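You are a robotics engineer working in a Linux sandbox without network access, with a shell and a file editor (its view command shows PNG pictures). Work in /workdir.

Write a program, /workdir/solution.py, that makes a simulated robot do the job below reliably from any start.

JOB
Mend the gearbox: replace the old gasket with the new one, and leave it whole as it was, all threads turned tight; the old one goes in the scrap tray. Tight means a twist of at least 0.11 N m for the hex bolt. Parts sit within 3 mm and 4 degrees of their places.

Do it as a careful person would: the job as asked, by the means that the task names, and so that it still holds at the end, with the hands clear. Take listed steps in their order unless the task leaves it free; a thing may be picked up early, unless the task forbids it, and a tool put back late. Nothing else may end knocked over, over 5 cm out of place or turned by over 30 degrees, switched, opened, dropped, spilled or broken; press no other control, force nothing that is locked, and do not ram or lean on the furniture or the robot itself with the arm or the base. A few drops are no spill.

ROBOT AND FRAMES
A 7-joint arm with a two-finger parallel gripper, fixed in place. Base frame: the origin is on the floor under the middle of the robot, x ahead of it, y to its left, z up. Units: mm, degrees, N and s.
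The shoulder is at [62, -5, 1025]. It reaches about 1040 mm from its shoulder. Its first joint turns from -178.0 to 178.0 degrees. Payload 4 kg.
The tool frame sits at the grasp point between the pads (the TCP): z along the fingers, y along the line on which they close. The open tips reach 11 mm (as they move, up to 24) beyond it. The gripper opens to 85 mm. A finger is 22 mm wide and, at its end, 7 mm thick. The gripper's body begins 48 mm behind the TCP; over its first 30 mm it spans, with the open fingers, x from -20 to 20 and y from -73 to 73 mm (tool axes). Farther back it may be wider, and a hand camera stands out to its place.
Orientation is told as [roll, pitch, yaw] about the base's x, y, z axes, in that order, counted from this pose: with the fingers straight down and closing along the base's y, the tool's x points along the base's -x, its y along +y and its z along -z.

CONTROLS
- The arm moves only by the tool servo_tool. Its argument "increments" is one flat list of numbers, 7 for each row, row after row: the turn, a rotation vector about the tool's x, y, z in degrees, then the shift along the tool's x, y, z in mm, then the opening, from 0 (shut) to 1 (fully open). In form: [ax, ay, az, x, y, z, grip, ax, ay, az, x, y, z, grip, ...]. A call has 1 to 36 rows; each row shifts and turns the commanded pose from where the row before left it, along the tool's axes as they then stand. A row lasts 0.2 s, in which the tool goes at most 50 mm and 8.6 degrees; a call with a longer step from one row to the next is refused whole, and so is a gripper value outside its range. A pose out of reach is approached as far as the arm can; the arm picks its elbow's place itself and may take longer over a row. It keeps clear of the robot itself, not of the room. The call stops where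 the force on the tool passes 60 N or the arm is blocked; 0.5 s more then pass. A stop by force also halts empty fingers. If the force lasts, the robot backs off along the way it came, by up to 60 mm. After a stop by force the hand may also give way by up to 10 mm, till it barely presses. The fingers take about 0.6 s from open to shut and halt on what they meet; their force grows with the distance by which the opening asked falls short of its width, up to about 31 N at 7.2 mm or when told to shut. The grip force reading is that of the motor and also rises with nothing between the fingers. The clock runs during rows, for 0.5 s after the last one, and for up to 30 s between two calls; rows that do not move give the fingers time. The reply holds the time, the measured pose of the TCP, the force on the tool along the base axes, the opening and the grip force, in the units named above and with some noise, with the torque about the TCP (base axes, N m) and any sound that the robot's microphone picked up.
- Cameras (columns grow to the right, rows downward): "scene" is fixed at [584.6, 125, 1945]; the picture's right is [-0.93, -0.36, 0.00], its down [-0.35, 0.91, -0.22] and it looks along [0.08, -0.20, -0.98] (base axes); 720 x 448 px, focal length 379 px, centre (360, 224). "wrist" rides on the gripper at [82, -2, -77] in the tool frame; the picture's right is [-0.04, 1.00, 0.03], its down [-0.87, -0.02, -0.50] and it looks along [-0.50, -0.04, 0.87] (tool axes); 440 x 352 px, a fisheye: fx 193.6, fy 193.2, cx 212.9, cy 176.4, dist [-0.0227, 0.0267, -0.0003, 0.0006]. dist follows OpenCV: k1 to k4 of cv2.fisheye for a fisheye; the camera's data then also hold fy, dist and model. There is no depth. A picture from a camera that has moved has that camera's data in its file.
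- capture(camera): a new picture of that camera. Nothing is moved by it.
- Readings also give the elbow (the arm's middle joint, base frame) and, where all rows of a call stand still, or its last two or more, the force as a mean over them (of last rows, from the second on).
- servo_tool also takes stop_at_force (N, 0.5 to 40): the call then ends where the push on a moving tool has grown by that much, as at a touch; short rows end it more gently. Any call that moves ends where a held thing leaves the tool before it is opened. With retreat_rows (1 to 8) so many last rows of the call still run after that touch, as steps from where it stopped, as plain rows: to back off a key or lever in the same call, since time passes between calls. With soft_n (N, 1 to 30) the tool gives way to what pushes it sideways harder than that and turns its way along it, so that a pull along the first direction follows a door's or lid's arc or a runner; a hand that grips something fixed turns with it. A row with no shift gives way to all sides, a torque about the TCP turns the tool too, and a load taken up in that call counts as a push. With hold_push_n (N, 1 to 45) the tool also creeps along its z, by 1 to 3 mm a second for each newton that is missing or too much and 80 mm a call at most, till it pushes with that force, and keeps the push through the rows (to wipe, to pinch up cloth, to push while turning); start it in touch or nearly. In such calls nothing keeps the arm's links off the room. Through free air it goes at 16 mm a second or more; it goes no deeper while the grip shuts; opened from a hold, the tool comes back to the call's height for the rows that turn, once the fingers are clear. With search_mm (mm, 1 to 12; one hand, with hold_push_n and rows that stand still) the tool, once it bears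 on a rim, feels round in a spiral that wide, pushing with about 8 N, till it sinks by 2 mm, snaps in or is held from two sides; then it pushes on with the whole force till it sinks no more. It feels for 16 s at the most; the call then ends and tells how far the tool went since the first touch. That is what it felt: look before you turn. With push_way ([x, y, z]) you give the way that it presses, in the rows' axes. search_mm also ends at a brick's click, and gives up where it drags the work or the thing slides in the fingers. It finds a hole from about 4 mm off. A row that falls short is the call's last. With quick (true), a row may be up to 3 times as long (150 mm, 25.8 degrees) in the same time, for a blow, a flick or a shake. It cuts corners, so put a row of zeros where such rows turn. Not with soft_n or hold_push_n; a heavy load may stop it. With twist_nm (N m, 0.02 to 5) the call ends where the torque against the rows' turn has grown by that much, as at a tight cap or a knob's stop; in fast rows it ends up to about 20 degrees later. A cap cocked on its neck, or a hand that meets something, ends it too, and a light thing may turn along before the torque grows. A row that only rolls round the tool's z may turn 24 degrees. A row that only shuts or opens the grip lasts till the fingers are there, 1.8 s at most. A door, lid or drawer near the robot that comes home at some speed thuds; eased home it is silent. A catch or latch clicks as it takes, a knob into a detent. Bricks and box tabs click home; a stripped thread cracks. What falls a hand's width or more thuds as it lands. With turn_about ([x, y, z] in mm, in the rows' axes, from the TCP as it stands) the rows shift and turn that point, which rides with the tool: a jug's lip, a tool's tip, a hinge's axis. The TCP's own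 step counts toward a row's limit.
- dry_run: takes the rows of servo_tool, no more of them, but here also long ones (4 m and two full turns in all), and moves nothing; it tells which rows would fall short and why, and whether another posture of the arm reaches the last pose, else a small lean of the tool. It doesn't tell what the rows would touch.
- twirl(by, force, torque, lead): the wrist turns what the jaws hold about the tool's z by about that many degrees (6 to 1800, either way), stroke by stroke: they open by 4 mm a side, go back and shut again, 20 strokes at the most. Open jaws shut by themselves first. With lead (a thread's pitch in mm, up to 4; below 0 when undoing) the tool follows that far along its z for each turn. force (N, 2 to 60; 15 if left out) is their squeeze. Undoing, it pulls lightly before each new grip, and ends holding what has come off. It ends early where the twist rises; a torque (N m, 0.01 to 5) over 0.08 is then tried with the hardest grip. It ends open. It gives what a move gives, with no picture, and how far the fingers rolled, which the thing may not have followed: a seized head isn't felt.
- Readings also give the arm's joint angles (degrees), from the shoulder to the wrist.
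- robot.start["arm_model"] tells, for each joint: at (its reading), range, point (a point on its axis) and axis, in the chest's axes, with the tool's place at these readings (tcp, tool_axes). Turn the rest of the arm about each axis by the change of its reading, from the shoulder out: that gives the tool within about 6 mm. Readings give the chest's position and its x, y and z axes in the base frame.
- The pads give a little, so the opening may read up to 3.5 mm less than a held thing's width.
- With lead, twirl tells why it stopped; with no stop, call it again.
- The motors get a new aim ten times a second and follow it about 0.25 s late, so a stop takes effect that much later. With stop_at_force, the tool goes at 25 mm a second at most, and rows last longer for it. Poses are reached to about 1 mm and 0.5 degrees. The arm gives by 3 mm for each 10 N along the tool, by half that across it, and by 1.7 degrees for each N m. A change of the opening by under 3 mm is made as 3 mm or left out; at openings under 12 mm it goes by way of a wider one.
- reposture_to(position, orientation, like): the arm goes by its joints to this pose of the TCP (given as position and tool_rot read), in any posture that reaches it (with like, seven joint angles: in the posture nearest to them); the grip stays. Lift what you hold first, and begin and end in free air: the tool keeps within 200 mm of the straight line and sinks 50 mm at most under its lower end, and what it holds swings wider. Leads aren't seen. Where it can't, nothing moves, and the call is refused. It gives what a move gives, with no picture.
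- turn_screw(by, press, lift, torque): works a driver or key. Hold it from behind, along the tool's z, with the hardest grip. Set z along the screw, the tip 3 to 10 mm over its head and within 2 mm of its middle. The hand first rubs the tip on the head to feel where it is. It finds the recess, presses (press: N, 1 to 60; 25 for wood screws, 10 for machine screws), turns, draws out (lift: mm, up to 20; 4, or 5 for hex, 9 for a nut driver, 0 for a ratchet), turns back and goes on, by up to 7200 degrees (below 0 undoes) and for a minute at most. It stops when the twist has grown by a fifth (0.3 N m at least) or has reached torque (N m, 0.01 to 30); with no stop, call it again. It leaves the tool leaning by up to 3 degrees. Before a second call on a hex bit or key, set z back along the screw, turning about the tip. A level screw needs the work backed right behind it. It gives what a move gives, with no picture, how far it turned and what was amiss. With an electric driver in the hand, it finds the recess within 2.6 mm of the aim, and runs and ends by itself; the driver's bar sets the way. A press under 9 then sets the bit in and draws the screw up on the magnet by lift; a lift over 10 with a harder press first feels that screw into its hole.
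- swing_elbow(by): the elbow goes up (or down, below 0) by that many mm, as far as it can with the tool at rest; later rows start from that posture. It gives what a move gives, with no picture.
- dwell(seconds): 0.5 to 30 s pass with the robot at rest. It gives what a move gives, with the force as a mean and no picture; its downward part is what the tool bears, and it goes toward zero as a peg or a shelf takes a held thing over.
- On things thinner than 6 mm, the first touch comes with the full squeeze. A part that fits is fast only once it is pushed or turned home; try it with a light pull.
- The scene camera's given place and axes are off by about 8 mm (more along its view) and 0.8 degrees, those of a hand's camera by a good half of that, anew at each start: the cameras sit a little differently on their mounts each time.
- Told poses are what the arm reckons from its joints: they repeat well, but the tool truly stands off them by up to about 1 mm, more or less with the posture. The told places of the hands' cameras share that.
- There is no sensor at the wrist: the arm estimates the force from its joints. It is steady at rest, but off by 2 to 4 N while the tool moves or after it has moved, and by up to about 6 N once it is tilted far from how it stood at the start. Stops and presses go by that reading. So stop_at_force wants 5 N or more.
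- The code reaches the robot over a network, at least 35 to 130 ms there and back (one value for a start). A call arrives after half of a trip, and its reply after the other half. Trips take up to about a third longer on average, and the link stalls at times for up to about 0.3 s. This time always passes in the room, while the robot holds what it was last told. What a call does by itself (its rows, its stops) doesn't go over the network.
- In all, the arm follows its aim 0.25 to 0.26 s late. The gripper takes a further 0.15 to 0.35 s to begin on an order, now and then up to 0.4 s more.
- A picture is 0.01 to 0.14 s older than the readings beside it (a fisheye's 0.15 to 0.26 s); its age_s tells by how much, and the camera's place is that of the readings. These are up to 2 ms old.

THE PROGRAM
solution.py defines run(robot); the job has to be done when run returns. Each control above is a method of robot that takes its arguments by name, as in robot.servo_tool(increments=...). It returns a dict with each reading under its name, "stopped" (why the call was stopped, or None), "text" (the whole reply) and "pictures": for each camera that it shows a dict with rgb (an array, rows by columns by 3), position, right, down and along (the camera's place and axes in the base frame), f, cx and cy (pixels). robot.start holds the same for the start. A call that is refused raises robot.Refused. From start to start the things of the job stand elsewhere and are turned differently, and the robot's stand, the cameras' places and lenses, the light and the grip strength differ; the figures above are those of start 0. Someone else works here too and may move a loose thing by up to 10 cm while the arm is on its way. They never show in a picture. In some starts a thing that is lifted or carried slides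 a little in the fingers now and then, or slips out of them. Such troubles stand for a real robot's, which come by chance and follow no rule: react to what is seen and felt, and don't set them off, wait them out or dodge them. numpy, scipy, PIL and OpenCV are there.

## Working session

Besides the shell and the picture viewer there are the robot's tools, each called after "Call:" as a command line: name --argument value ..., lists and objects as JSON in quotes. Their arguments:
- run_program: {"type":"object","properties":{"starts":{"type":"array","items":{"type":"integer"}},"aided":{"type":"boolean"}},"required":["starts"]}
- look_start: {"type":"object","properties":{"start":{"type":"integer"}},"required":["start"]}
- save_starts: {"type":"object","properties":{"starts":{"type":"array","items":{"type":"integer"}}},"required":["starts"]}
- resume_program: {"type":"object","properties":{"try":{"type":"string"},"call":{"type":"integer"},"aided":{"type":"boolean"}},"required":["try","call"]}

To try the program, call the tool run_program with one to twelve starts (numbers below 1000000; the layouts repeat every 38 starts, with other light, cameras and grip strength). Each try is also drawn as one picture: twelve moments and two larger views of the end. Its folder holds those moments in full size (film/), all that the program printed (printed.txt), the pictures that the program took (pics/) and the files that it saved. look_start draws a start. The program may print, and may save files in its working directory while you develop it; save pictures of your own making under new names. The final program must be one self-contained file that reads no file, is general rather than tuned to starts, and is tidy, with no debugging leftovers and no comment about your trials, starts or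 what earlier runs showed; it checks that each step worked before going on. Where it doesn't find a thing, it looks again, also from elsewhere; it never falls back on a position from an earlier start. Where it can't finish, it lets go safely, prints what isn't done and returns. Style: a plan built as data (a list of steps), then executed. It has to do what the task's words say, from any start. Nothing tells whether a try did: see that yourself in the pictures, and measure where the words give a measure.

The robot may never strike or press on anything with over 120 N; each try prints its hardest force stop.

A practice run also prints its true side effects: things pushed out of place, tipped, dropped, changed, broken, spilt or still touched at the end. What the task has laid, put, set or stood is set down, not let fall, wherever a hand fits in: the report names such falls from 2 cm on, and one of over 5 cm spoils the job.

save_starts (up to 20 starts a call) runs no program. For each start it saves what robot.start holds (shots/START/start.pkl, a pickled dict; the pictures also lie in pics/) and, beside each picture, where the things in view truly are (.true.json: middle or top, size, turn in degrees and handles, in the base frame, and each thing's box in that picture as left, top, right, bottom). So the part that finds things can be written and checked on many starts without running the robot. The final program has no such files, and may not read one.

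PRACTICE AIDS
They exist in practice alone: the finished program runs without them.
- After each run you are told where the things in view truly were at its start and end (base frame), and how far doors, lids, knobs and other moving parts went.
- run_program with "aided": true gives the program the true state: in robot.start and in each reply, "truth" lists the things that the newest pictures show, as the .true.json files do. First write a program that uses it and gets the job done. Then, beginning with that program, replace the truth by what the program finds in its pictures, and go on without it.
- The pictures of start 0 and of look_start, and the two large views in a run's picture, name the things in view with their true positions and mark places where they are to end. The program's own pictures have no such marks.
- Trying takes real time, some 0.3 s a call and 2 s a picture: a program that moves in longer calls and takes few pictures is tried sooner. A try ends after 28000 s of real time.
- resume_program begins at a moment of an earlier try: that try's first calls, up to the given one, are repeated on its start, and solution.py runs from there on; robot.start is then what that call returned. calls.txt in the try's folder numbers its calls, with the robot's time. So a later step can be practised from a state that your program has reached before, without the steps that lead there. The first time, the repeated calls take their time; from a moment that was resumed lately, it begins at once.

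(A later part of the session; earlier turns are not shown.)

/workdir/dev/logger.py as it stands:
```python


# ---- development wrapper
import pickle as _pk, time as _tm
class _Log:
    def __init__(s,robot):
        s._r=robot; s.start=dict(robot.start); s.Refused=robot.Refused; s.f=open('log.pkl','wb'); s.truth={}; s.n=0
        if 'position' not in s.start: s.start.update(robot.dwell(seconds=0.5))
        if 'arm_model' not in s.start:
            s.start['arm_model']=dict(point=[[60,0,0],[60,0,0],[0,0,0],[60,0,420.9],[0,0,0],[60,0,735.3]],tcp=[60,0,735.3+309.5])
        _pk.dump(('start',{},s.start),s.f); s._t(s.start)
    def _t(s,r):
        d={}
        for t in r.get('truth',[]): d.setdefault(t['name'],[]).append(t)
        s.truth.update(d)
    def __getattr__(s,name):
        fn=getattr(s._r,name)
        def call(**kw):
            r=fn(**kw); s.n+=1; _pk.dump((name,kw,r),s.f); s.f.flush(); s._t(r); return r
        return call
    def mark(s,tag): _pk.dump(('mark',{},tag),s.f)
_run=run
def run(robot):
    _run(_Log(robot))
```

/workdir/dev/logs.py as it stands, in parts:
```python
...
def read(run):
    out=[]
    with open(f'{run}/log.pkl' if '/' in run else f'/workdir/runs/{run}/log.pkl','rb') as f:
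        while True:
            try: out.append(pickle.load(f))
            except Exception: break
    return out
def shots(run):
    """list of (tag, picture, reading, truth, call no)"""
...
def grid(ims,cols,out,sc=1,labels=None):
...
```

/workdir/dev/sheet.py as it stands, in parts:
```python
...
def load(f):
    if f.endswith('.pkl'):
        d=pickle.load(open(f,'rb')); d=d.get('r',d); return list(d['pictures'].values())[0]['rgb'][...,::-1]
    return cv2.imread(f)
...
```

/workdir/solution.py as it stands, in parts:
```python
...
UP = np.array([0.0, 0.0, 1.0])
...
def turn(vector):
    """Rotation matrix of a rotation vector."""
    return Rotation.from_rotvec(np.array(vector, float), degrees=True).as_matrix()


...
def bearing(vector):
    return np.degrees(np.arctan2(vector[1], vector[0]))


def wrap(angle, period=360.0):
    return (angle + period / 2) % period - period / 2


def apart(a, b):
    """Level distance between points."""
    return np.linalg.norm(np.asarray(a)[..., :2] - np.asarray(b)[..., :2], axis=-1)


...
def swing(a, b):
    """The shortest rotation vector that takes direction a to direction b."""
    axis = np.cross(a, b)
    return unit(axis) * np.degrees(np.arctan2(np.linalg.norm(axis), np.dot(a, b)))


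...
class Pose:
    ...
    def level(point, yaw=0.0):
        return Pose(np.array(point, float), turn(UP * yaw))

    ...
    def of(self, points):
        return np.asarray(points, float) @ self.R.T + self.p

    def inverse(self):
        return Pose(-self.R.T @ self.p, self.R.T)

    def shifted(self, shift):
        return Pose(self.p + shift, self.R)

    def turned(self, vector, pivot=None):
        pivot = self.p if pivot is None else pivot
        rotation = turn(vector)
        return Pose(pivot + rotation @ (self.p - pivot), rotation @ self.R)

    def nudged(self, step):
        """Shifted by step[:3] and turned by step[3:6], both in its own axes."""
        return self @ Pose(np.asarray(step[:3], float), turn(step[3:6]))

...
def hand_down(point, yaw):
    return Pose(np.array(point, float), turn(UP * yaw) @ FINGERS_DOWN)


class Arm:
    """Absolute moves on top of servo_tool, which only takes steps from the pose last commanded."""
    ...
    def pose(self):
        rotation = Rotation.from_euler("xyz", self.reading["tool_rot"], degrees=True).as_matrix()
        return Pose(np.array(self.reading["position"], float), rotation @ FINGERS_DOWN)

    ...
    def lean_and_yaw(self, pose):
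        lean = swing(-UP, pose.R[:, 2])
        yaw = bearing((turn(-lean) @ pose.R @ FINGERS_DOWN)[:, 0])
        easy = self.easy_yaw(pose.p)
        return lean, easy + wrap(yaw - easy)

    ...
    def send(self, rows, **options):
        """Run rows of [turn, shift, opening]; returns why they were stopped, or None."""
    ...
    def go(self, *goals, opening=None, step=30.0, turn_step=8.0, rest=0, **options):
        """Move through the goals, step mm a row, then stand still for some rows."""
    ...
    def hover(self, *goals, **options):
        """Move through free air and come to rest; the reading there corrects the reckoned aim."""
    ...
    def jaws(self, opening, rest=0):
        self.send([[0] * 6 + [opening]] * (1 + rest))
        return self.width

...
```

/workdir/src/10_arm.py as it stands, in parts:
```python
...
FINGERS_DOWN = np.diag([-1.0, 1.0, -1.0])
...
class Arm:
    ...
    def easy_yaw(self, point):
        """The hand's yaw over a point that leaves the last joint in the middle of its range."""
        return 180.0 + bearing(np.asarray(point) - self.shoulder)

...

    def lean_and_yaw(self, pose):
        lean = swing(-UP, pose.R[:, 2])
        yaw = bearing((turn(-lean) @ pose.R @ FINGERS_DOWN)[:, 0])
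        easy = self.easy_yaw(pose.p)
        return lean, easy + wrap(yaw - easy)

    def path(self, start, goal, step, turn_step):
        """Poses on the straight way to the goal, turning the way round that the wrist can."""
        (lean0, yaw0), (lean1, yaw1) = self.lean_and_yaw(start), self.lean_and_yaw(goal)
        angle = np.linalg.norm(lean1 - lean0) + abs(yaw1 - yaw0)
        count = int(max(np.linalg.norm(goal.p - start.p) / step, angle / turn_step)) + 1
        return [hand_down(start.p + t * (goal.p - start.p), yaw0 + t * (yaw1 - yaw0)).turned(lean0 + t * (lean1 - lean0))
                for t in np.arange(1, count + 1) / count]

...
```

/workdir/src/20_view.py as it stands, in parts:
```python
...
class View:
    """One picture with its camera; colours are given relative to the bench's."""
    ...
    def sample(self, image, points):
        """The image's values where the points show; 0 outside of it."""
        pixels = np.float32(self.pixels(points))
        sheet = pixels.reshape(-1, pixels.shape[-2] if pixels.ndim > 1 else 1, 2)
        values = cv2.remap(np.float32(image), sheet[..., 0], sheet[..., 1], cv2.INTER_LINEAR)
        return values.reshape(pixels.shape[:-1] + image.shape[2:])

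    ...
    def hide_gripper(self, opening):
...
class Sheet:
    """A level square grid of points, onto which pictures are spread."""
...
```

```bash
cd /workdir && tail -1 runs/014_start0/calls.txt | cut -c1-150; cat > dev/ex11.py <<'E'
def run(robot):
    arm=Arm(robot); arm.opening=25
    def cap(tag): robot.mark(tag); return robot.capture(camera='wrist')
    def say(tag):
        r=arm.reading; print(tag,'t',r['t'],r['position'][2],r['tool_rot'][2],'Fz',r['contact_force'][2],'Tz',r['ft_torque'][2],'w',r['width'],(r['stopped'] or '')[:110],[(k,v) for k,v in r.items() if 'sound' in k or 'roll' in k or 'heard' in k or 'twist' in k],end=' ')
    def bolt(tag):
        cap(tag); b=min(robot.truth['hex bolt'],key=lambda t:apart(t['centre'],arm.pose.p)); print('| bolt',b['yaw'],b['foot_top_z'][1],{k:v for k,v in b.items() if k not in('name','centre','yaw','tilt','foot_top_z','size','box','boxes')} if tag=='first' else ''); return b
    H=((668,24),(585,17),(673,-93),(599.5,-99))
    g=hand_down([*H[0],905],335)
    arm.hover(g.shifted(UP*50),g); bolt('first')
    for k in range(10):
        st=arm.send([[0]*7]+[[0,0,12,0,0,.1*(i%5<2),0] for i in range(25)],twist_nm=0.15); say('stroke'); bolt('s')
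        if st: break
        arm.send([[0]*6+[25]]+[[0,0,-20,0,0,0,25]]*15)
    arm.jaws(25); arm.go(hand_down(arm.aim.p,335-60*2+wrap(arm.lean_and_yaw(arm.pose)[1]-335,60)))
    arm.reading=robot.twirl(by=120,force=20,torque=0.2,lead=1.25); arm.aim=arm.pose; say('twirl'); bolt('s'); print(arm.reading['text'])
    arm.go(arm.aim.shifted(UP*60),opening=25)
    g=hand_down([*H[1],905],154)
    arm.hover(g.shifted(UP*50),g)
    for k in range(3):
        arm.reading=robot.twirl(by=1800,force=20,torque=0.2,lead=1.25); arm.aim=arm.pose; say('twirl'); bolt('s')
        if arm.reading['stopped']: break
    for tq in (0.3,0.5,1.0):
        arm.reading=robot.twirl(by=120,force=30,torque=tq,lead=1.25); arm.aim=arm.pose; say('twirl %.1f'%tq); bolt('s')
    arm.go(arm.aim.shifted(UP*60),opening=25)
E
cat src/*.py dev/ex11.py dev/logger.py > solution.py
```

```text
247 670.1 s capture
```

Call:
resume_program --try "014_start0" --call 247 --aided true

```text
start 0: the program ran to its end; ended at 912 s after 23 calls; force stops 0; side effects: none; picture: runs/015_start0/film.png
truly, at the start (base frame, mm): new gasket middle [578.0, 279.0, 813.0], turned 80.0 degrees; side cover middle [635.0, -43.0, 871.0], turned -85.0 degrees; hex bolt middle [673.0, -93.0, 863.0], turned -85.0 degrees; hex bolt middle [599.0, -99.0, 864.0], turned 83.0 degrees; old gasket middle [623.0, -44.0, 850.0], turned -85.0 degrees; scrap top [643.0, -245.0, 800.0], turned -85.0 degrees; gasket rest middle [574.0, 281.0, 804.0], turned -94.0 degrees; bolt block middle [608.0, 93.0, 816.0], turned 109.0 degrees
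truly, at the end (base frame, mm): new gasket middle [578.0, 279.0, 813.0], turned 80.0 degrees; side cover middle [635.0, -42.0, 871.0], turned -85.0 degrees; hex bolt middle [668.0, 24.0, 869.0], turned -5.0 degrees; hex bolt middle [585.0, 17.0, 863.0], turned 118.0 degrees; hex bolt middle [673.0, -93.0, 870.0], turned 155.0 degrees; hex bolt middle [599.0, -99.0, 870.0], turned -25.0 degrees; old gasket middle [623.0, -43.0, 850.0], turned -85.0 degrees; scrap top [643.0, -245.0, 800.0], turned -85.0 degrees; bolt block middle [608.0, 93.0, 816.0], turned 109.0 degrees; gasket rest middle [574.0, 281.0, 804.0], turned -94.0 degrees; scrap tray middle [643.0, -245.0, 811.0], turned -85.0 degrees
truly, parts that move: fuel tap turns from 0 (shut) to 60 (open) degrees: 0.1 at the start, 0.1 to 0.1 on the way, 0.1 at the end; choke lever turns from 0 (shut) to 45 (open) degrees: -0 at the start, -0 to -0 on the way, -0 at the end; throttle lever turns from 0 (shut) to 30 (open) degrees: 0 at the start, 0 to 0 on the way, 0 at the end
| bolt 155.0 890.0 {}
stroke t 678.6 905.1 -64.8 Fz 0.4 Tz -0.03 w 12.4 stopped in row 5: the torque grew by the amount asked; the commanded pose is now the measured one [] | bolt 116.0 890.0 
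twirl t 690.9 904.6 115.4 Fz -1.5 Tz -0.13 w 19.2  [('fingers rolled', 120.0)] | bolt -5.0 890.0 
t: 690.9
position: [668.2, 24.9, 904.6]
tool_rot: [-0.1, 0.0, 115.4]
contact_force: [0.4, 0.4, -1.5]
mean force: [0.47, 0.52, -1.56]
ft_torque: [-0.02, 0.14, -0.13]
width: 19.2
gripper_force: 0.1
joint angles: [10.0, 47.6, 17.3, 61.1, -13.3, 73.0, -58.7]
elbow: [368.1, 48.1, 1306.8]
chest position: [-0.0, -0.0, 1024.5]
chest axes: [[1.0, 0.0, 0.0], [0.0, 1.0, 0.0], [0.0, 0.0, 1.0]]
fingers rolled: 120.0
strokes: 2
twirl t 756.4 902.2 -15.9 Fz -0.6 Tz -0.08 w 19.2  [('fingers rolled', 890.0)] | bolt 165.0 888.0 
twirl t 827.0 899.1 -15.9 Fz -0.7 Tz -0.08 w 19.2  [('fingers rolled', 900.0)] | bolt -16.0 885.0 
twirl t 863.2 898.5 178.1 Fz 0.0 Tz -0.1 w 19.2 the twist at the wrist rose to the torque asked for [('fingers rolled', 219.0)] | bolt 120.0 884.0 
twirl 0.3 t 872.8 898.4 58.2 Fz -1.2 Tz -0.07 w 19.2  [('fingers rolled', 120.0)] | bolt 119.0 884.0 
twirl 0.5 t 889.0 898.3 -1.6 Fz -2.1 Tz -0.05 w 19.2  [('fingers rolled', 120.0)] | bolt 119.0 884.0 
twirl 1.0 t 910.4 898.2 -1.8 Fz -1.2 Tz -0.02 w 19.2  [('fingers rolled', 120.0)] | bolt 118.0 884.0
```

```bash
cd /workdir && tail -1 runs/015_start0/calls.txt | cut -c1-150; cat > dev/ex12.py <<'E'
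def run(robot):
    arm=Arm(robot); arm.opening=25
    def cap(tag): robot.mark(tag); return robot.capture(camera='wrist')
    def say(tag):
        r=arm.reading; print(tag,r['t'],r['position'][2],r['tool_rot'][2],'Tz',r['ft_torque'][2],'w',r['width'],r['gripper_force'],(r['stopped'] or '')[:60],r.get('fingers rolled',''),end=' ')
    def bolt(tag):
        cap(tag); b=min(robot.truth['hex bolt'],key=lambda t:apart(t['centre'],arm.pose.p)); print('| bolt',b['yaw'],b['foot_top_z'][1]); return b
    H=((668,24),(585,17),(673,-93),(599.5,-99))
    g=hand_down([*H[0],905],335)
    arm.hover(g.shifted(UP*50),g); bolt('first')
    for k in range(6):
        arm.send([[0]*7]+[[0,0,20,0,0,.1*(i%3<2),0] for i in range(15)]); say('stroke'); bolt('s')
        arm.send([[0]*6+[25]]+[[0,0,-20,0,0,0,25]]*15)
    arm.jaws(0)
    for k in range(20):
        arm.send([[0,0,8,0,0,0,0]]); say('step'); bolt('s')
    arm.jaws(25); say('open'); bolt('s')
    arm.go(arm.aim.shifted(UP*60),opening=25)
E
cat src/*.py dev/ex12.py dev/logger.py > solution.py
```

```text
270 911.7 s servo_tool
```

Call:
resume_program --try "015_start0" --call 270 --aided true

```text
start 0: the program ran to its end; ended at 1000 s after 64 calls; force stops 0; side effects: none; picture: runs/016_start0/film.png
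truly, at the start (base frame, mm): new gasket middle [578.0, 279.0, 813.0], turned 80.0 degrees; side cover middle [635.0, -43.0, 871.0], turned -85.0 degrees; hex bolt middle [673.0, -93.0, 863.0], turned -85.0 degrees; hex bolt middle [599.0, -99.0, 864.0], turned 83.0 degrees; old gasket middle [623.0, -44.0, 850.0], turned -85.0 degrees; scrap top [643.0, -245.0, 800.0], turned -85.0 degrees; gasket rest middle [574.0, 281.0, 804.0], turned -94.0 degrees; bolt block middle [608.0, 93.0, 816.0], turned 109.0 degrees
truly, at the end (base frame, mm): new gasket middle [578.0, 279.0, 813.0], turned 80.0 degrees; side cover middle [635.0, -42.0, 871.0], turned -85.0 degrees; hex bolt middle [668.0, 24.0, 864.0], turned 110.0 degrees; hex bolt middle [585.0, 17.0, 863.0], turned 118.0 degrees; hex bolt middle [673.0, -93.0, 870.0], turned 155.0 degrees; hex bolt middle [599.0, -99.0, 870.0], turned -25.0 degrees; old gasket middle [623.0, -43.0, 850.0], turned -85.0 degrees; scrap top [643.0, -245.0, 800.0], turned -85.0 degrees; bolt block middle [608.0, 93.0, 816.0], turned 109.0 degrees; scrap tray middle [643.0, -245.0, 811.0], turned -85.0 degrees; gasket rest middle [574.0, 281.0, 804.0], turned -94.0 degrees; throttle lever middle [998.0, 222.0, 1028.0], turned to 0.0 degrees (shut 0.0, open 30.0); fuel tap middle [926.0, 318.0, 960.0], turned to 0.1 degrees (shut 0.0, open 60.0); choke lever middle [926.0, 318.0, 988.0], turned to -0.0 degrees (shut 0.0, open 45.0)
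truly, parts that move: fuel tap turns from 0 (shut) to 60 (open) degrees: 0.1 at the start, 0.1 to 0.1 on the way, 0.1 at the end; choke lever turns from 0 (shut) to 45 (open) degrees: -0 at the start, -0 to -0 on the way, -0 at the end; throttle lever turns from 0 (shut) to 30 (open) degrees: 0 at the start, 0 to 0 on the way, 0 at the end
| bolt -5.0 890.0
stroke 916.3 903.9 -29.8 Tz -0.03 w 14.0 30.5   | bolt -11.0 890.0
stroke 927.9 903.7 -29.7 Tz -0.14 w 12.4 30.8   | bolt 31.0 889.0
stroke 939.1 902.8 -29.5 Tz -0.08 w 12.4 30.4   | bolt 91.0 888.0
stroke 950.3 901.9 -29.7 Tz -0.03 w 12.4 31.3   | bolt 150.0 887.0
stroke 961.5 900.8 -29.8 Tz 0.01 w 12.4 30.6   | bolt -150.0 886.0
stroke 972.8 899.7 -30.0 Tz -0.15 w 12.4 30.4   | bolt -90.0 885.0
step 980.9 900.0 -97.8 Tz -0.17 w 12.4 30.7   | bolt -98.0 885.0
step 981.8 900.0 -105.9 Tz -0.16 w 12.4 30.4   | bolt -106.0 885.0
step 982.6 900.0 -113.8 Tz -0.03 w 12.4 30.9   | bolt -114.0 885.0
step 983.5 900.0 -121.9 Tz -0.14 w 12.4 30.8   | bolt -122.0 885.0
step 984.3 899.9 -129.7 Tz -0.14 w 12.4 31.0   | bolt -130.0 885.0
step 985.1 899.9 -137.9 Tz 0.02 w 12.4 31.2   | bolt -138.0 885.0
step 986.0 899.9 -145.7 Tz -0.07 w 12.4 30.5   | bolt -146.0 885.0
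step 986.8 899.9 -153.8 Tz -0.16 w 12.4 30.6   | bolt -154.0 885.0
step 987.6 899.8 -161.7 Tz 0.05 w 12.4 30.5   | bolt -162.0 885.0
step 988.5 899.8 -169.8 Tz -0.04 w 12.4 30.6   | bolt -170.0 885.0
step 989.3 899.8 -178.0 Tz 0.03 w 12.4 30.7   | bolt -178.0 885.0
step 990.2 899.8 174.1 Tz -0.04 w 12.4 30.8   | bolt 174.0 885.0
step 991.0 899.7 166.1 Tz -0.03 w 12.4 30.7   | bolt 166.0 885.0
step 991.9 899.7 158.1 Tz -0.03 w 12.4 30.5   | bolt 158.0 885.0
step 992.7 899.7 150.2 Tz -0.02 w 12.4 30.9   | bolt 150.0 885.0
step 993.5 899.7 142.1 Tz -0.07 w 12.4 30.9   | bolt 142.0 885.0
step 994.4 899.7 134.0 Tz -0.16 w 12.4 30.8   | bolt 134.0 884.0
step 995.2 899.6 126.1 Tz 0.01 w 12.4 31.0   | bolt 126.0 884.0
step 996.0 899.6 118.0 Tz -0.03 w 12.4 30.6   | bolt 118.0 884.0
step 996.9 899.6 110.2 Tz -0.04 w 12.4 31.1   | bolt 110.0 884.0
open 998.3 899.4 110.2 Tz -0.04 w 25.2 0.1   | bolt 110.0 884.0
```

```bash
cd /workdir && tail -1 runs/016_start0/calls.txt | cut -c1-150; cat > dev/ex13.py <<'E'
def run(robot):
    arm=Arm(robot); arm.opening=25
    def cap(tag): robot.mark(tag); return robot.capture(camera='wrist')
    def say(tag):
        r=arm.reading; print(tag,r['tool_rot'][2],'Tz',r['ft_torque'][2],'w',r['width'],r['gripper_force'],(r['stopped'] or '')[:60],r.get('fingers rolled',''),end=' ')
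    def bolt(tag):
        cap(tag); b=min(robot.truth['hex bolt'],key=lambda t:apart(t['centre'],arm.pose.p)); print('| bolt',b['yaw'],b['foot_top_z'][1]); return b
    H=((668,24),(585,17),(673,-93),(599.5,-99))
    g=hand_down([*H[0],899],290)
    arm.hover(g.shifted(UP*50),g); arm.jaws(0)
    for k in range(32):
        arm.send([[0,0,8,0,0,0,0]]); say('step'); bolt('s')
    arm.jaws(25); say('open'); bolt('s')
    for tq in (0.11,0.15,0.2,0.25):
        arm.reading=robot.twirl(by=90,force=30,torque=tq,lead=1.25); arm.aim=arm.pose; say('twirl %.2f'%tq); bolt('s')
    arm.go(arm.aim.shifted(UP*60),opening=25)
E
cat src/*.py dev/ex13.py dev/logger.py > solution.py
```

```text
334 999.6 s servo_tool
```

Call:
resume_program --try "016_start0" --call 334 --aided true

```text
start 0: the program ran to its end; ended at 1112 s after 77 calls; force stops 0; side effects: none; picture: runs/017_start0/film.png
truly, at the start (base frame, mm): new gasket middle [578.0, 279.0, 813.0], turned 80.0 degrees; side cover middle [635.0, -43.0, 871.0], turned -85.0 degrees; hex bolt middle [673.0, -93.0, 863.0], turned -85.0 degrees; hex bolt middle [599.0, -99.0, 864.0], turned 83.0 degrees; old gasket middle [623.0, -44.0, 850.0], turned -85.0 degrees; scrap top [643.0, -245.0, 800.0], turned -85.0 degrees; gasket rest middle [574.0, 281.0, 804.0], turned -94.0 degrees; bolt block middle [608.0, 93.0, 816.0], turned 109.0 degrees
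truly, at the end (base frame, mm): new gasket middle [578.0, 279.0, 813.0], turned 80.0 degrees; side cover middle [635.0, -42.0, 871.0], turned -85.0 degrees; hex bolt middle [668.0, 24.0, 863.0], turned -60.0 degrees; hex bolt middle [585.0, 17.0, 863.0], turned 118.0 degrees; hex bolt middle [673.0, -93.0, 870.0], turned 155.0 degrees; hex bolt middle [599.0, -99.0, 870.0], turned -25.0 degrees; old gasket middle [623.0, -43.0, 850.0], turned -85.0 degrees; scrap top [643.0, -245.0, 800.0], turned -85.0 degrees; bolt block middle [608.0, 93.0, 816.0], turned 109.0 degrees; scrap tray middle [643.0, -245.0, 811.0], turned -85.0 degrees; gasket rest middle [574.0, 281.0, 804.0], turned -94.0 degrees; throttle lever middle [998.0, 222.0, 1028.0], turned to 0.0 degrees (shut 0.0, open 30.0); fuel tap middle [926.0, 318.0, 960.0], turned to 0.1 degrees (shut 0.0, open 60.0); choke lever middle [926.0, 318.0, 988.0], turned to -0.0 degrees (shut 0.0, open 45.0)
truly, parts that move: fuel tap turns from 0 (shut) to 60 (open) degrees: 0.1 at the start, 0.1 to 0.1 on the way, 0.1 at the end; choke lever turns from 0 (shut) to 45 (open) degrees: -0 at the start, -0 to -0 on the way, -0 at the end; throttle lever turns from 0 (shut) to 30 (open) degrees: 0 at the start, 0 to 0 on the way, 0 at the end
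step -78.0 Tz 0.04 w 12.4 30.8   | bolt 102.0 884.0
step -85.9 Tz -0.08 w 12.4 30.8   | bolt 94.0 884.0
step -94.2 Tz -0.25 w 12.4 30.8   | bolt 86.0 884.0
step -101.9 Tz -0.11 w 12.4 30.6   | bolt 78.0 884.0
step -110.2 Tz -0.15 w 12.4 30.3   | bolt 70.0 884.0
step -117.9 Tz -0.12 w 12.4 31.1   | bolt 62.0 884.0
step -126.2 Tz -0.09 w 12.4 30.9   | bolt 54.0 884.0
step -133.8 Tz -0.11 w 12.4 31.2   | bolt 46.0 884.0
step -141.9 Tz 0.01 w 12.4 31.1   | bolt 38.0 884.0
step -150.0 Tz -0.01 w 12.4 31.0   | bolt 30.0 884.0
step -158.1 Tz 0.03 w 12.4 30.7   | bolt 22.0 884.0
step -166.1 Tz -0.11 w 12.4 30.6   | bolt 14.0 884.0
step -174.2 Tz -0.17 w 12.4 30.7   | bolt 6.0 884.0
step 178.2 Tz -0.01 w 12.4 30.4   | bolt -2.0 884.0
step 169.9 Tz -0.08 w 12.4 30.9   | bolt -10.0 884.0
step 162.1 Tz 0.02 w 12.4 30.8   | bolt -18.0 884.0
step 154.1 Tz -0.1 w 12.4 31.0   | bolt -26.0 884.0
step 145.7 Tz -0.01 w 12.4 31.2   | bolt -34.0 884.0
step 138.0 Tz 0.08 w 12.4 30.5   | bolt -42.0 884.0
step 130.2 Tz 0.18 w 12.4 30.6   | bolt -48.0 884.0
step 122.4 Tz 0.1 w 12.8 31.2   | bolt -55.0 884.0
step 114.6 Tz 0.1 w 13.2 30.9   | bolt -58.0 884.0
step 106.0 Tz 0.02 w 13.6 31.0   | bolt -58.0 884.0
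step 98.0 Tz 0.18 w 14.0 30.5   | bolt -58.0 884.0
step 90.2 Tz -0.02 w 14.0 30.8   | bolt -58.0 884.0
step 82.2 Tz -0.07 w 14.0 30.5   | bolt -58.0 884.0
step 73.8 Tz -0.04 w 13.6 30.2   | bolt -58.0 884.0
step 65.8 Tz -0.04 w 12.8 30.5   | bolt -58.0 884.0
step 58.4 Tz 0.0 w 12.8 30.6   | bolt -58.0 884.0
step 50.1 Tz 0.16 w 13.6 30.7   | bolt -58.0 884.0
step 42.2 Tz 0.11 w 14.0 30.5   | bolt -59.0 884.0
step 34.2 Tz 0.15 w 14.0 31.2   | bolt -59.0 884.0
open 34.1 Tz 0.02 w 24.8 0.1   | bolt -59.0 884.0
twirl 0.11 60.0 Tz -0.1 w 21.2 0.1 the twist at the wrist rose to the torque asked for 29.0 | bolt -59.0 884.0
twirl 0.15 57.3 Tz -0.03 w 19.2 0.1 the twist at the wrist rose to the torque asked for 2.0 | bolt -59.0 884.0
twirl 0.20 58.3 Tz -0.02 w 19.2 0.0 the twist at the wrist rose to the torque asked for 57.0 | bolt -59.0 884.0
twirl 0.25 23.4 Tz -0.06 w 19.6 0.0  90.0 | bolt -60.0 884.0
```

```bash
cd /workdir && python3 - <<'E'
import re
s=open('src/10_arm.py').read()
s=s.replace('''    def lean_and_yaw(self, pose):
        lean = swing(-UP, pose.R[:, 2])
        yaw = bearing((turn(-lean) @ pose.R @ FINGERS_DOWN)[:, 0])
        easy = self.easy_yaw(pose.p)
        return lean, easy + wrap(yaw - easy)
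''','''    def lean_and_yaw(self, pose):
        """The yaw counts on past a half turn where the last joint now does."""
        lean = swing(-UP, pose.R[:, 2])
        yaw = bearing((turn(-lean) @ pose.R @ FINGERS_DOWN)[:, 0])
        near = self.easy_yaw(pose.p) + (self.reading["joint angles"][-1] if pose is self.aim else 0.0)
        return lean, near + wrap(yaw - near)
''')
open('src/10_arm.py','w').write(s)
E
cat > dev/ex14.py <<'E'
def run(robot):
    arm=Arm(robot); arm.opening=0
    def cap(tag): robot.mark(tag); return robot.capture(camera='wrist')
    def T(n): return robot.truth[n][0]
    def gpose(n):
        t=T(n); return Pose.level(t['centre'],t['yaw']).nudged([-5.5,8.3,0.75,0,0,0])
    def say(tag):
        cap(tag); r=arm.reading; c=T('new gasket'); print(tag,r['position'],'w',r['width'],(r['stopped'] or '')[:40],'| g',c['centre'],c['yaw'],c['tilt'],c['foot_top_z'])
    H=lambda x,y,z,yaw=185:hand_down([x,y,z],yaw)
    arm.go(H(770,-60,950),H(770,-60,865)); arm.go(H(770,-60,835),step=2,stop_at_force=8); arm.jaws(68); arm.hover(H(770,-60,920)); cap('parked')
    arm.hover(H(568.8,-33.2,920),opening=36); cap('old'); seat=gpose('old gasket'); print(T('old gasket')['centre'])
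    arm.go(H(568.8,-33.2,868),step=15); arm.jaws(0); arm.go(H(568.8,-33.2,882),step=3); arm.hover(H(568.8,-33.2,930)); cap('oldheld')
    arm.hover(H(720,110,930),H(720,110,835)); arm.go(H(720,110,810),step=2,stop_at_force=6); arm.jaws(36); arm.hover(H(720,110,900)); cap('oldbench')
    arm.hover(H(540,280,950)); cap('new'); g=gpose('new gasket')
    q=g.of([12,38.5,0]); h=hand_down(q+UP*20,g.yaw-10.3)
    arm.hover(h.shifted(UP*30),opening=18); arm.go(h,step=2,stop_at_force=6); arm.jaws(0); say('grip')
    arm.hover(h.shifted(UP*90)); say('held'); inh=arm.pose.inverse()@gpose('new gasket')
    arm.go((seat@inh.inverse()).shifted(UP*50))
    for dx,dy,dyaw in ((0,0,0),(1.5,0,0),(0,-2.5,0),(-2.5,0,0),(3,2,0),(0,0,1.5),(0,0,-3),(0,0,0)):
        t=seat.shifted([dx,dy,0]).turned(UP*dyaw)@inh.inverse()
        arm.hover(t.shifted(UP*16)); say('above')
        arm.go(t.shifted(-UP*1),step=1.5,stop_at_force=6); say('  down %s'%((dx,dy,dyaw),))
    arm.jaws(16); say('open'); arm.hover(t.shifted(UP*40)); say('left')
    arm.hover(H(568.8,-33.2,920),opening=36); say('check')
E
cat src/*.py dev/ex14.py dev/logger.py > solution.py
```

```text
(no output)
```

Call:
resume_program --try "010_start0" --call 152 --aided true

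```text
start 0: the program ran to its end; ended at 629 s after 65 calls; force stops 0; side effects: none; picture: runs/018_start0/film.png
truly, at the start (base frame, mm): new gasket middle [578.0, 279.0, 813.0], turned 80.0 degrees; side cover middle [635.0, -43.0, 871.0], turned -85.0 degrees; hex bolt middle [673.0, -93.0, 863.0], turned -85.0 degrees; hex bolt middle [599.0, -99.0, 864.0], turned 83.0 degrees; old gasket middle [623.0, -44.0, 850.0], turned -85.0 degrees; scrap top [643.0, -245.0, 800.0], turned -85.0 degrees; gasket rest middle [574.0, 281.0, 804.0], turned -94.0 degrees; bolt block middle [608.0, 93.0, 816.0], turned 109.0 degrees
truly, at the end (base frame, mm): new gasket middle [623.0, -44.0, 850.0], turned -85.0 degrees; side cover middle [770.0, -65.0, 816.0], turned -85.0 degrees; hex bolt middle [599.0, -245.0, 821.0], turned 156.0 degrees; hex bolt middle [628.0, -205.0, 821.0], turned -24.0 degrees; hex bolt middle [659.0, -245.0, 821.0], turned 154.0 degrees; hex bolt middle [689.0, -205.0, 821.0], turned -23.0 degrees; old gasket middle [774.0, 99.0, 797.0], turned -85.0 degrees; scrap top [643.0, -245.0, 800.0], turned -85.0 degrees; bolt block middle [608.0, 93.0, 816.0], turned 109.0 degrees; scrap tray middle [643.0, -245.0, 811.0], turned -85.0 degrees; gasket rest middle [574.0, 281.0, 804.0], turned -94.0 degrees
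truly, parts that move: throttle lever turns from 0 (shut) to 30 (open) degrees: 0 at the start, 0 to 0 on the way, 0 at the end; fuel tap turns from 0 (shut) to 60 (open) degrees: 0.1 at the start, 0.1 to 0.1 on the way, 0.1 at the end; choke lever turns from 0 (shut) to 45 (open) degrees: -0 at the start, -0 to -0 on the way, -0 at the end
[623.0, -44.0, 850.0]
grip [532.7, 293.4, 833.3] w 7.6  | g [579.0, 279.0, 813.0] 80.0 0 [812.0, 814.0]
held [533.1, 293.3, 923.6] w 7.6  | g [580.0, 278.0, 903.0] 80.0 0 [903.0, 904.0]
above [671.5, -47.2, 886.4] w 7.6  | g [623.0, -46.0, 866.0] -85.0 0 [865.0, 867.0]
  down (0, 0, 0) [671.8, -45.8, 873.7] w 7.6  | g [623.0, -44.0, 854.0] -85.0 0 [853.0, 854.0]
above [672.8, -47.2, 886.4] w 7.6  | g [624.0, -46.0, 866.0] -85.0 0 [865.0, 868.0]
  down (1.5, 0, 0) [673.3, -46.9, 877.9] w 7.6 stopped in row 8: the force on the tool  | g [625.0, -46.0, 858.0] -85.0 0 [857.0, 859.0]
above [672.0, -48.8, 886.3] w 7.6  | g [623.0, -47.0, 866.0] -85.0 0 [865.0, 867.0]
  down (0, -2.5, 0) [671.9, -49.2, 877.9] w 7.6 stopped in row 10: the force on the tool | g [623.0, -48.0, 858.0] -85.0 0 [857.0, 859.0]
above [669.9, -46.6, 886.8] w 7.6  | g [621.0, -45.0, 867.0] -85.0 0 [866.0, 867.0]
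  down (-2.5, 0, 0) [669.4, -46.9, 878.0] w 7.6 stopped in row 10: the force on the tool | g [621.0, -45.0, 858.0] -85.0 0 [857.0, 859.0]
above [674.2, -44.4, 886.5] w 7.6  | g [626.0, -43.0, 866.0] -85.0 0 [865.0, 867.0]
  down (3, 2, 0) [675.0, -45.0, 877.9] w 7.6 stopped in row 10: the force on the tool | g [626.0, -44.0, 858.0] -85.0 0 [857.0, 859.0]
above [672.0, -45.7, 886.5] w 7.6  | g [623.0, -46.0, 867.0] -84.0 0 [865.0, 868.0]
  down (0, 0, 1.5) [672.4, -45.8, 874.1] w 7.6 stopped in row 12: the force on the tool | g [624.0, -46.0, 858.0] -84.0 4 [851.0, 864.0]
above [671.3, -49.2, 886.9] w 7.6  | g [623.0, -45.0, 870.0] -88.0 4 [864.0, 877.0]
  down (0, 0, -3) [672.1, -49.1, 878.4] w 7.6 stopped in row 8: the force on the tool  | g [624.0, -46.0, 861.0] -88.0 3 [856.0, 865.0]
above [671.6, -46.5, 886.6] w 7.6  | g [623.0, -45.0, 869.0] -85.0 3 [864.0, 874.0]
  down (0, 0, 0) [671.7, -45.8, 873.6] w 7.6 stopped in row 12: the force on the tool | g [623.0, -44.0, 856.0] -85.0 3 [851.0, 861.0]
open [671.9, -46.9, 873.4] w 16.4  | g [623.0, -44.0, 850.0] -85.0 0 [849.0, 851.0]
left [672.3, -46.7, 910.7] w 16.4  | g [623.0, -44.0, 850.0] -85.0 0 [849.0, 851.0]
check [568.5, -33.5, 919.4] w 36.4  | g [623.0, -44.0, 850.0] -85.0 0 [849.0, 851.0]
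```

```bash
cd /workdir && cat > tmp/col.py <<'E'
import sys; sys.path.insert(0,'dev')
from logs import *
for f in ('00_head','10_arm','20_view'): exec(open(f'src/{f}.py').read())
import time
np.set_printoptions(precision=2,suppress=True,linewidth=170)
def mk(pic,rd,**k):
    h=Pose(np.array(rd['position']),Rotation.from_euler('xyz',rd['tool_rot'],degrees=True).as_matrix()@FINGERS_DOWN)
    v=View(pic,h,**k); v.hide_gripper(rd['width']); return v
ims=[]
C=pickle.load(open('tmp/cal.pkl','rb'))
for st in range(1,7):
    S=shots(f'012_start{st}'); tr=S[1][3]+S[0][3]
    tz=[t for t in tr if t['name']=='gasket rest'][0]['foot_top_z'][0]
    for m in (np.zeros(6),C[st][0]):
        V=[mk(p,rd,mount=m) for tag,p,rd,_,n in S if tag=='over']
        t0=time.time(); sc=[]
        Z=np.arange(650,950,3.)
        for z in Z:
            pts=Sheet([700,0,z],250,4).points
            a,b=[v.sample(v.raw,pts) for v in V]
            a,b=[cv2.GaussianBlur(i,(0,0),1)-cv2.GaussianBlur(i,(0,0),4) for i in (a,b)]
            sc.append(np.mean(np.tanh(a/3)*np.tanh(b/3)))
        z=Z[np.argmax(sc)]
        print(st,tz,z,'%.2f %.2f'%(max(sc),np.median(sc)),'%.1fs'%(time.time()-t0),end=' ')
    sh=Sheet([750,0,z],520,3)
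    white=np.median(V[0].sample(V[0].raw,Sheet([750,0,z],200,4).points).reshape(-1,3),0); print(white)
    V=[mk(p,rd,mount=m,white=white) for tag,p,rd,_,n in S if tag=='over']
    seen=np.array([v.sample(v.valid,sh.points) for v in V])[...,None]
    im=(np.array([v.sample(v.rgb,sh.points) for v in V])*seen).sum(0)/np.maximum(seen.sum(0),.5)
    im=np.uint8(np.clip(im,0,255)).transpose(1,0,2)[::-1,::-1][50:-50]
    ims.append(im)
    if st==1: print([(t['name'],t.get('centre'),t.get('size')) for t in S[1][3] if t['name'] not in ('hex bolt','side cover','new gasket','old gasket')])
grid(ims,3,'tmp/a.png',1.7)
E
python3 tmp/col.py
```

```text
1 800.0 809.0 0.39 0.07 0.2s 1 800.0 803.0 0.42 0.08 0.2s [149.79 152.16 140.92]
[('scrap', None, [223.0, 193.0]), ('gasket rest', [581.0, 178.0, 808.0], [169.0, 146.0, 16.0]), ('bolt block', [509.0, 22.0, 816.0], [36.0, 168.0, 31.0]), ('choke lever', [883.0, 163.0, 992.0], None), ('fuel tap', [883.0, 163.0, 964.0], None), ('throttle lever', [941.0, 58.0, 1032.0], None)]
2 799.0 803.0 0.44 0.20 0.2s 2 799.0 803.0 0.45 0.20 0.2s [225.62 230.81 212.21]
3 796.0 803.0 0.43 0.20 0.2s 3 796.0 797.0 0.43 0.20 0.2s [195.8  165.61 148.59]
4 799.0 803.0 0.39 0.10 0.2s 4 799.0 803.0 0.39 0.10 0.2s [183.49 162.84 155.2 ]
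5 792.0 791.0 0.33 0.08 0.2s 5 792.0 797.0 0.34 0.08 0.2s [149.68 128.43 128.55]
6 809.0 812.0 0.36 0.10 0.2s 6 809.0 812.0 0.37 0.10 0.2s [185.97 169.94 153.34]
```

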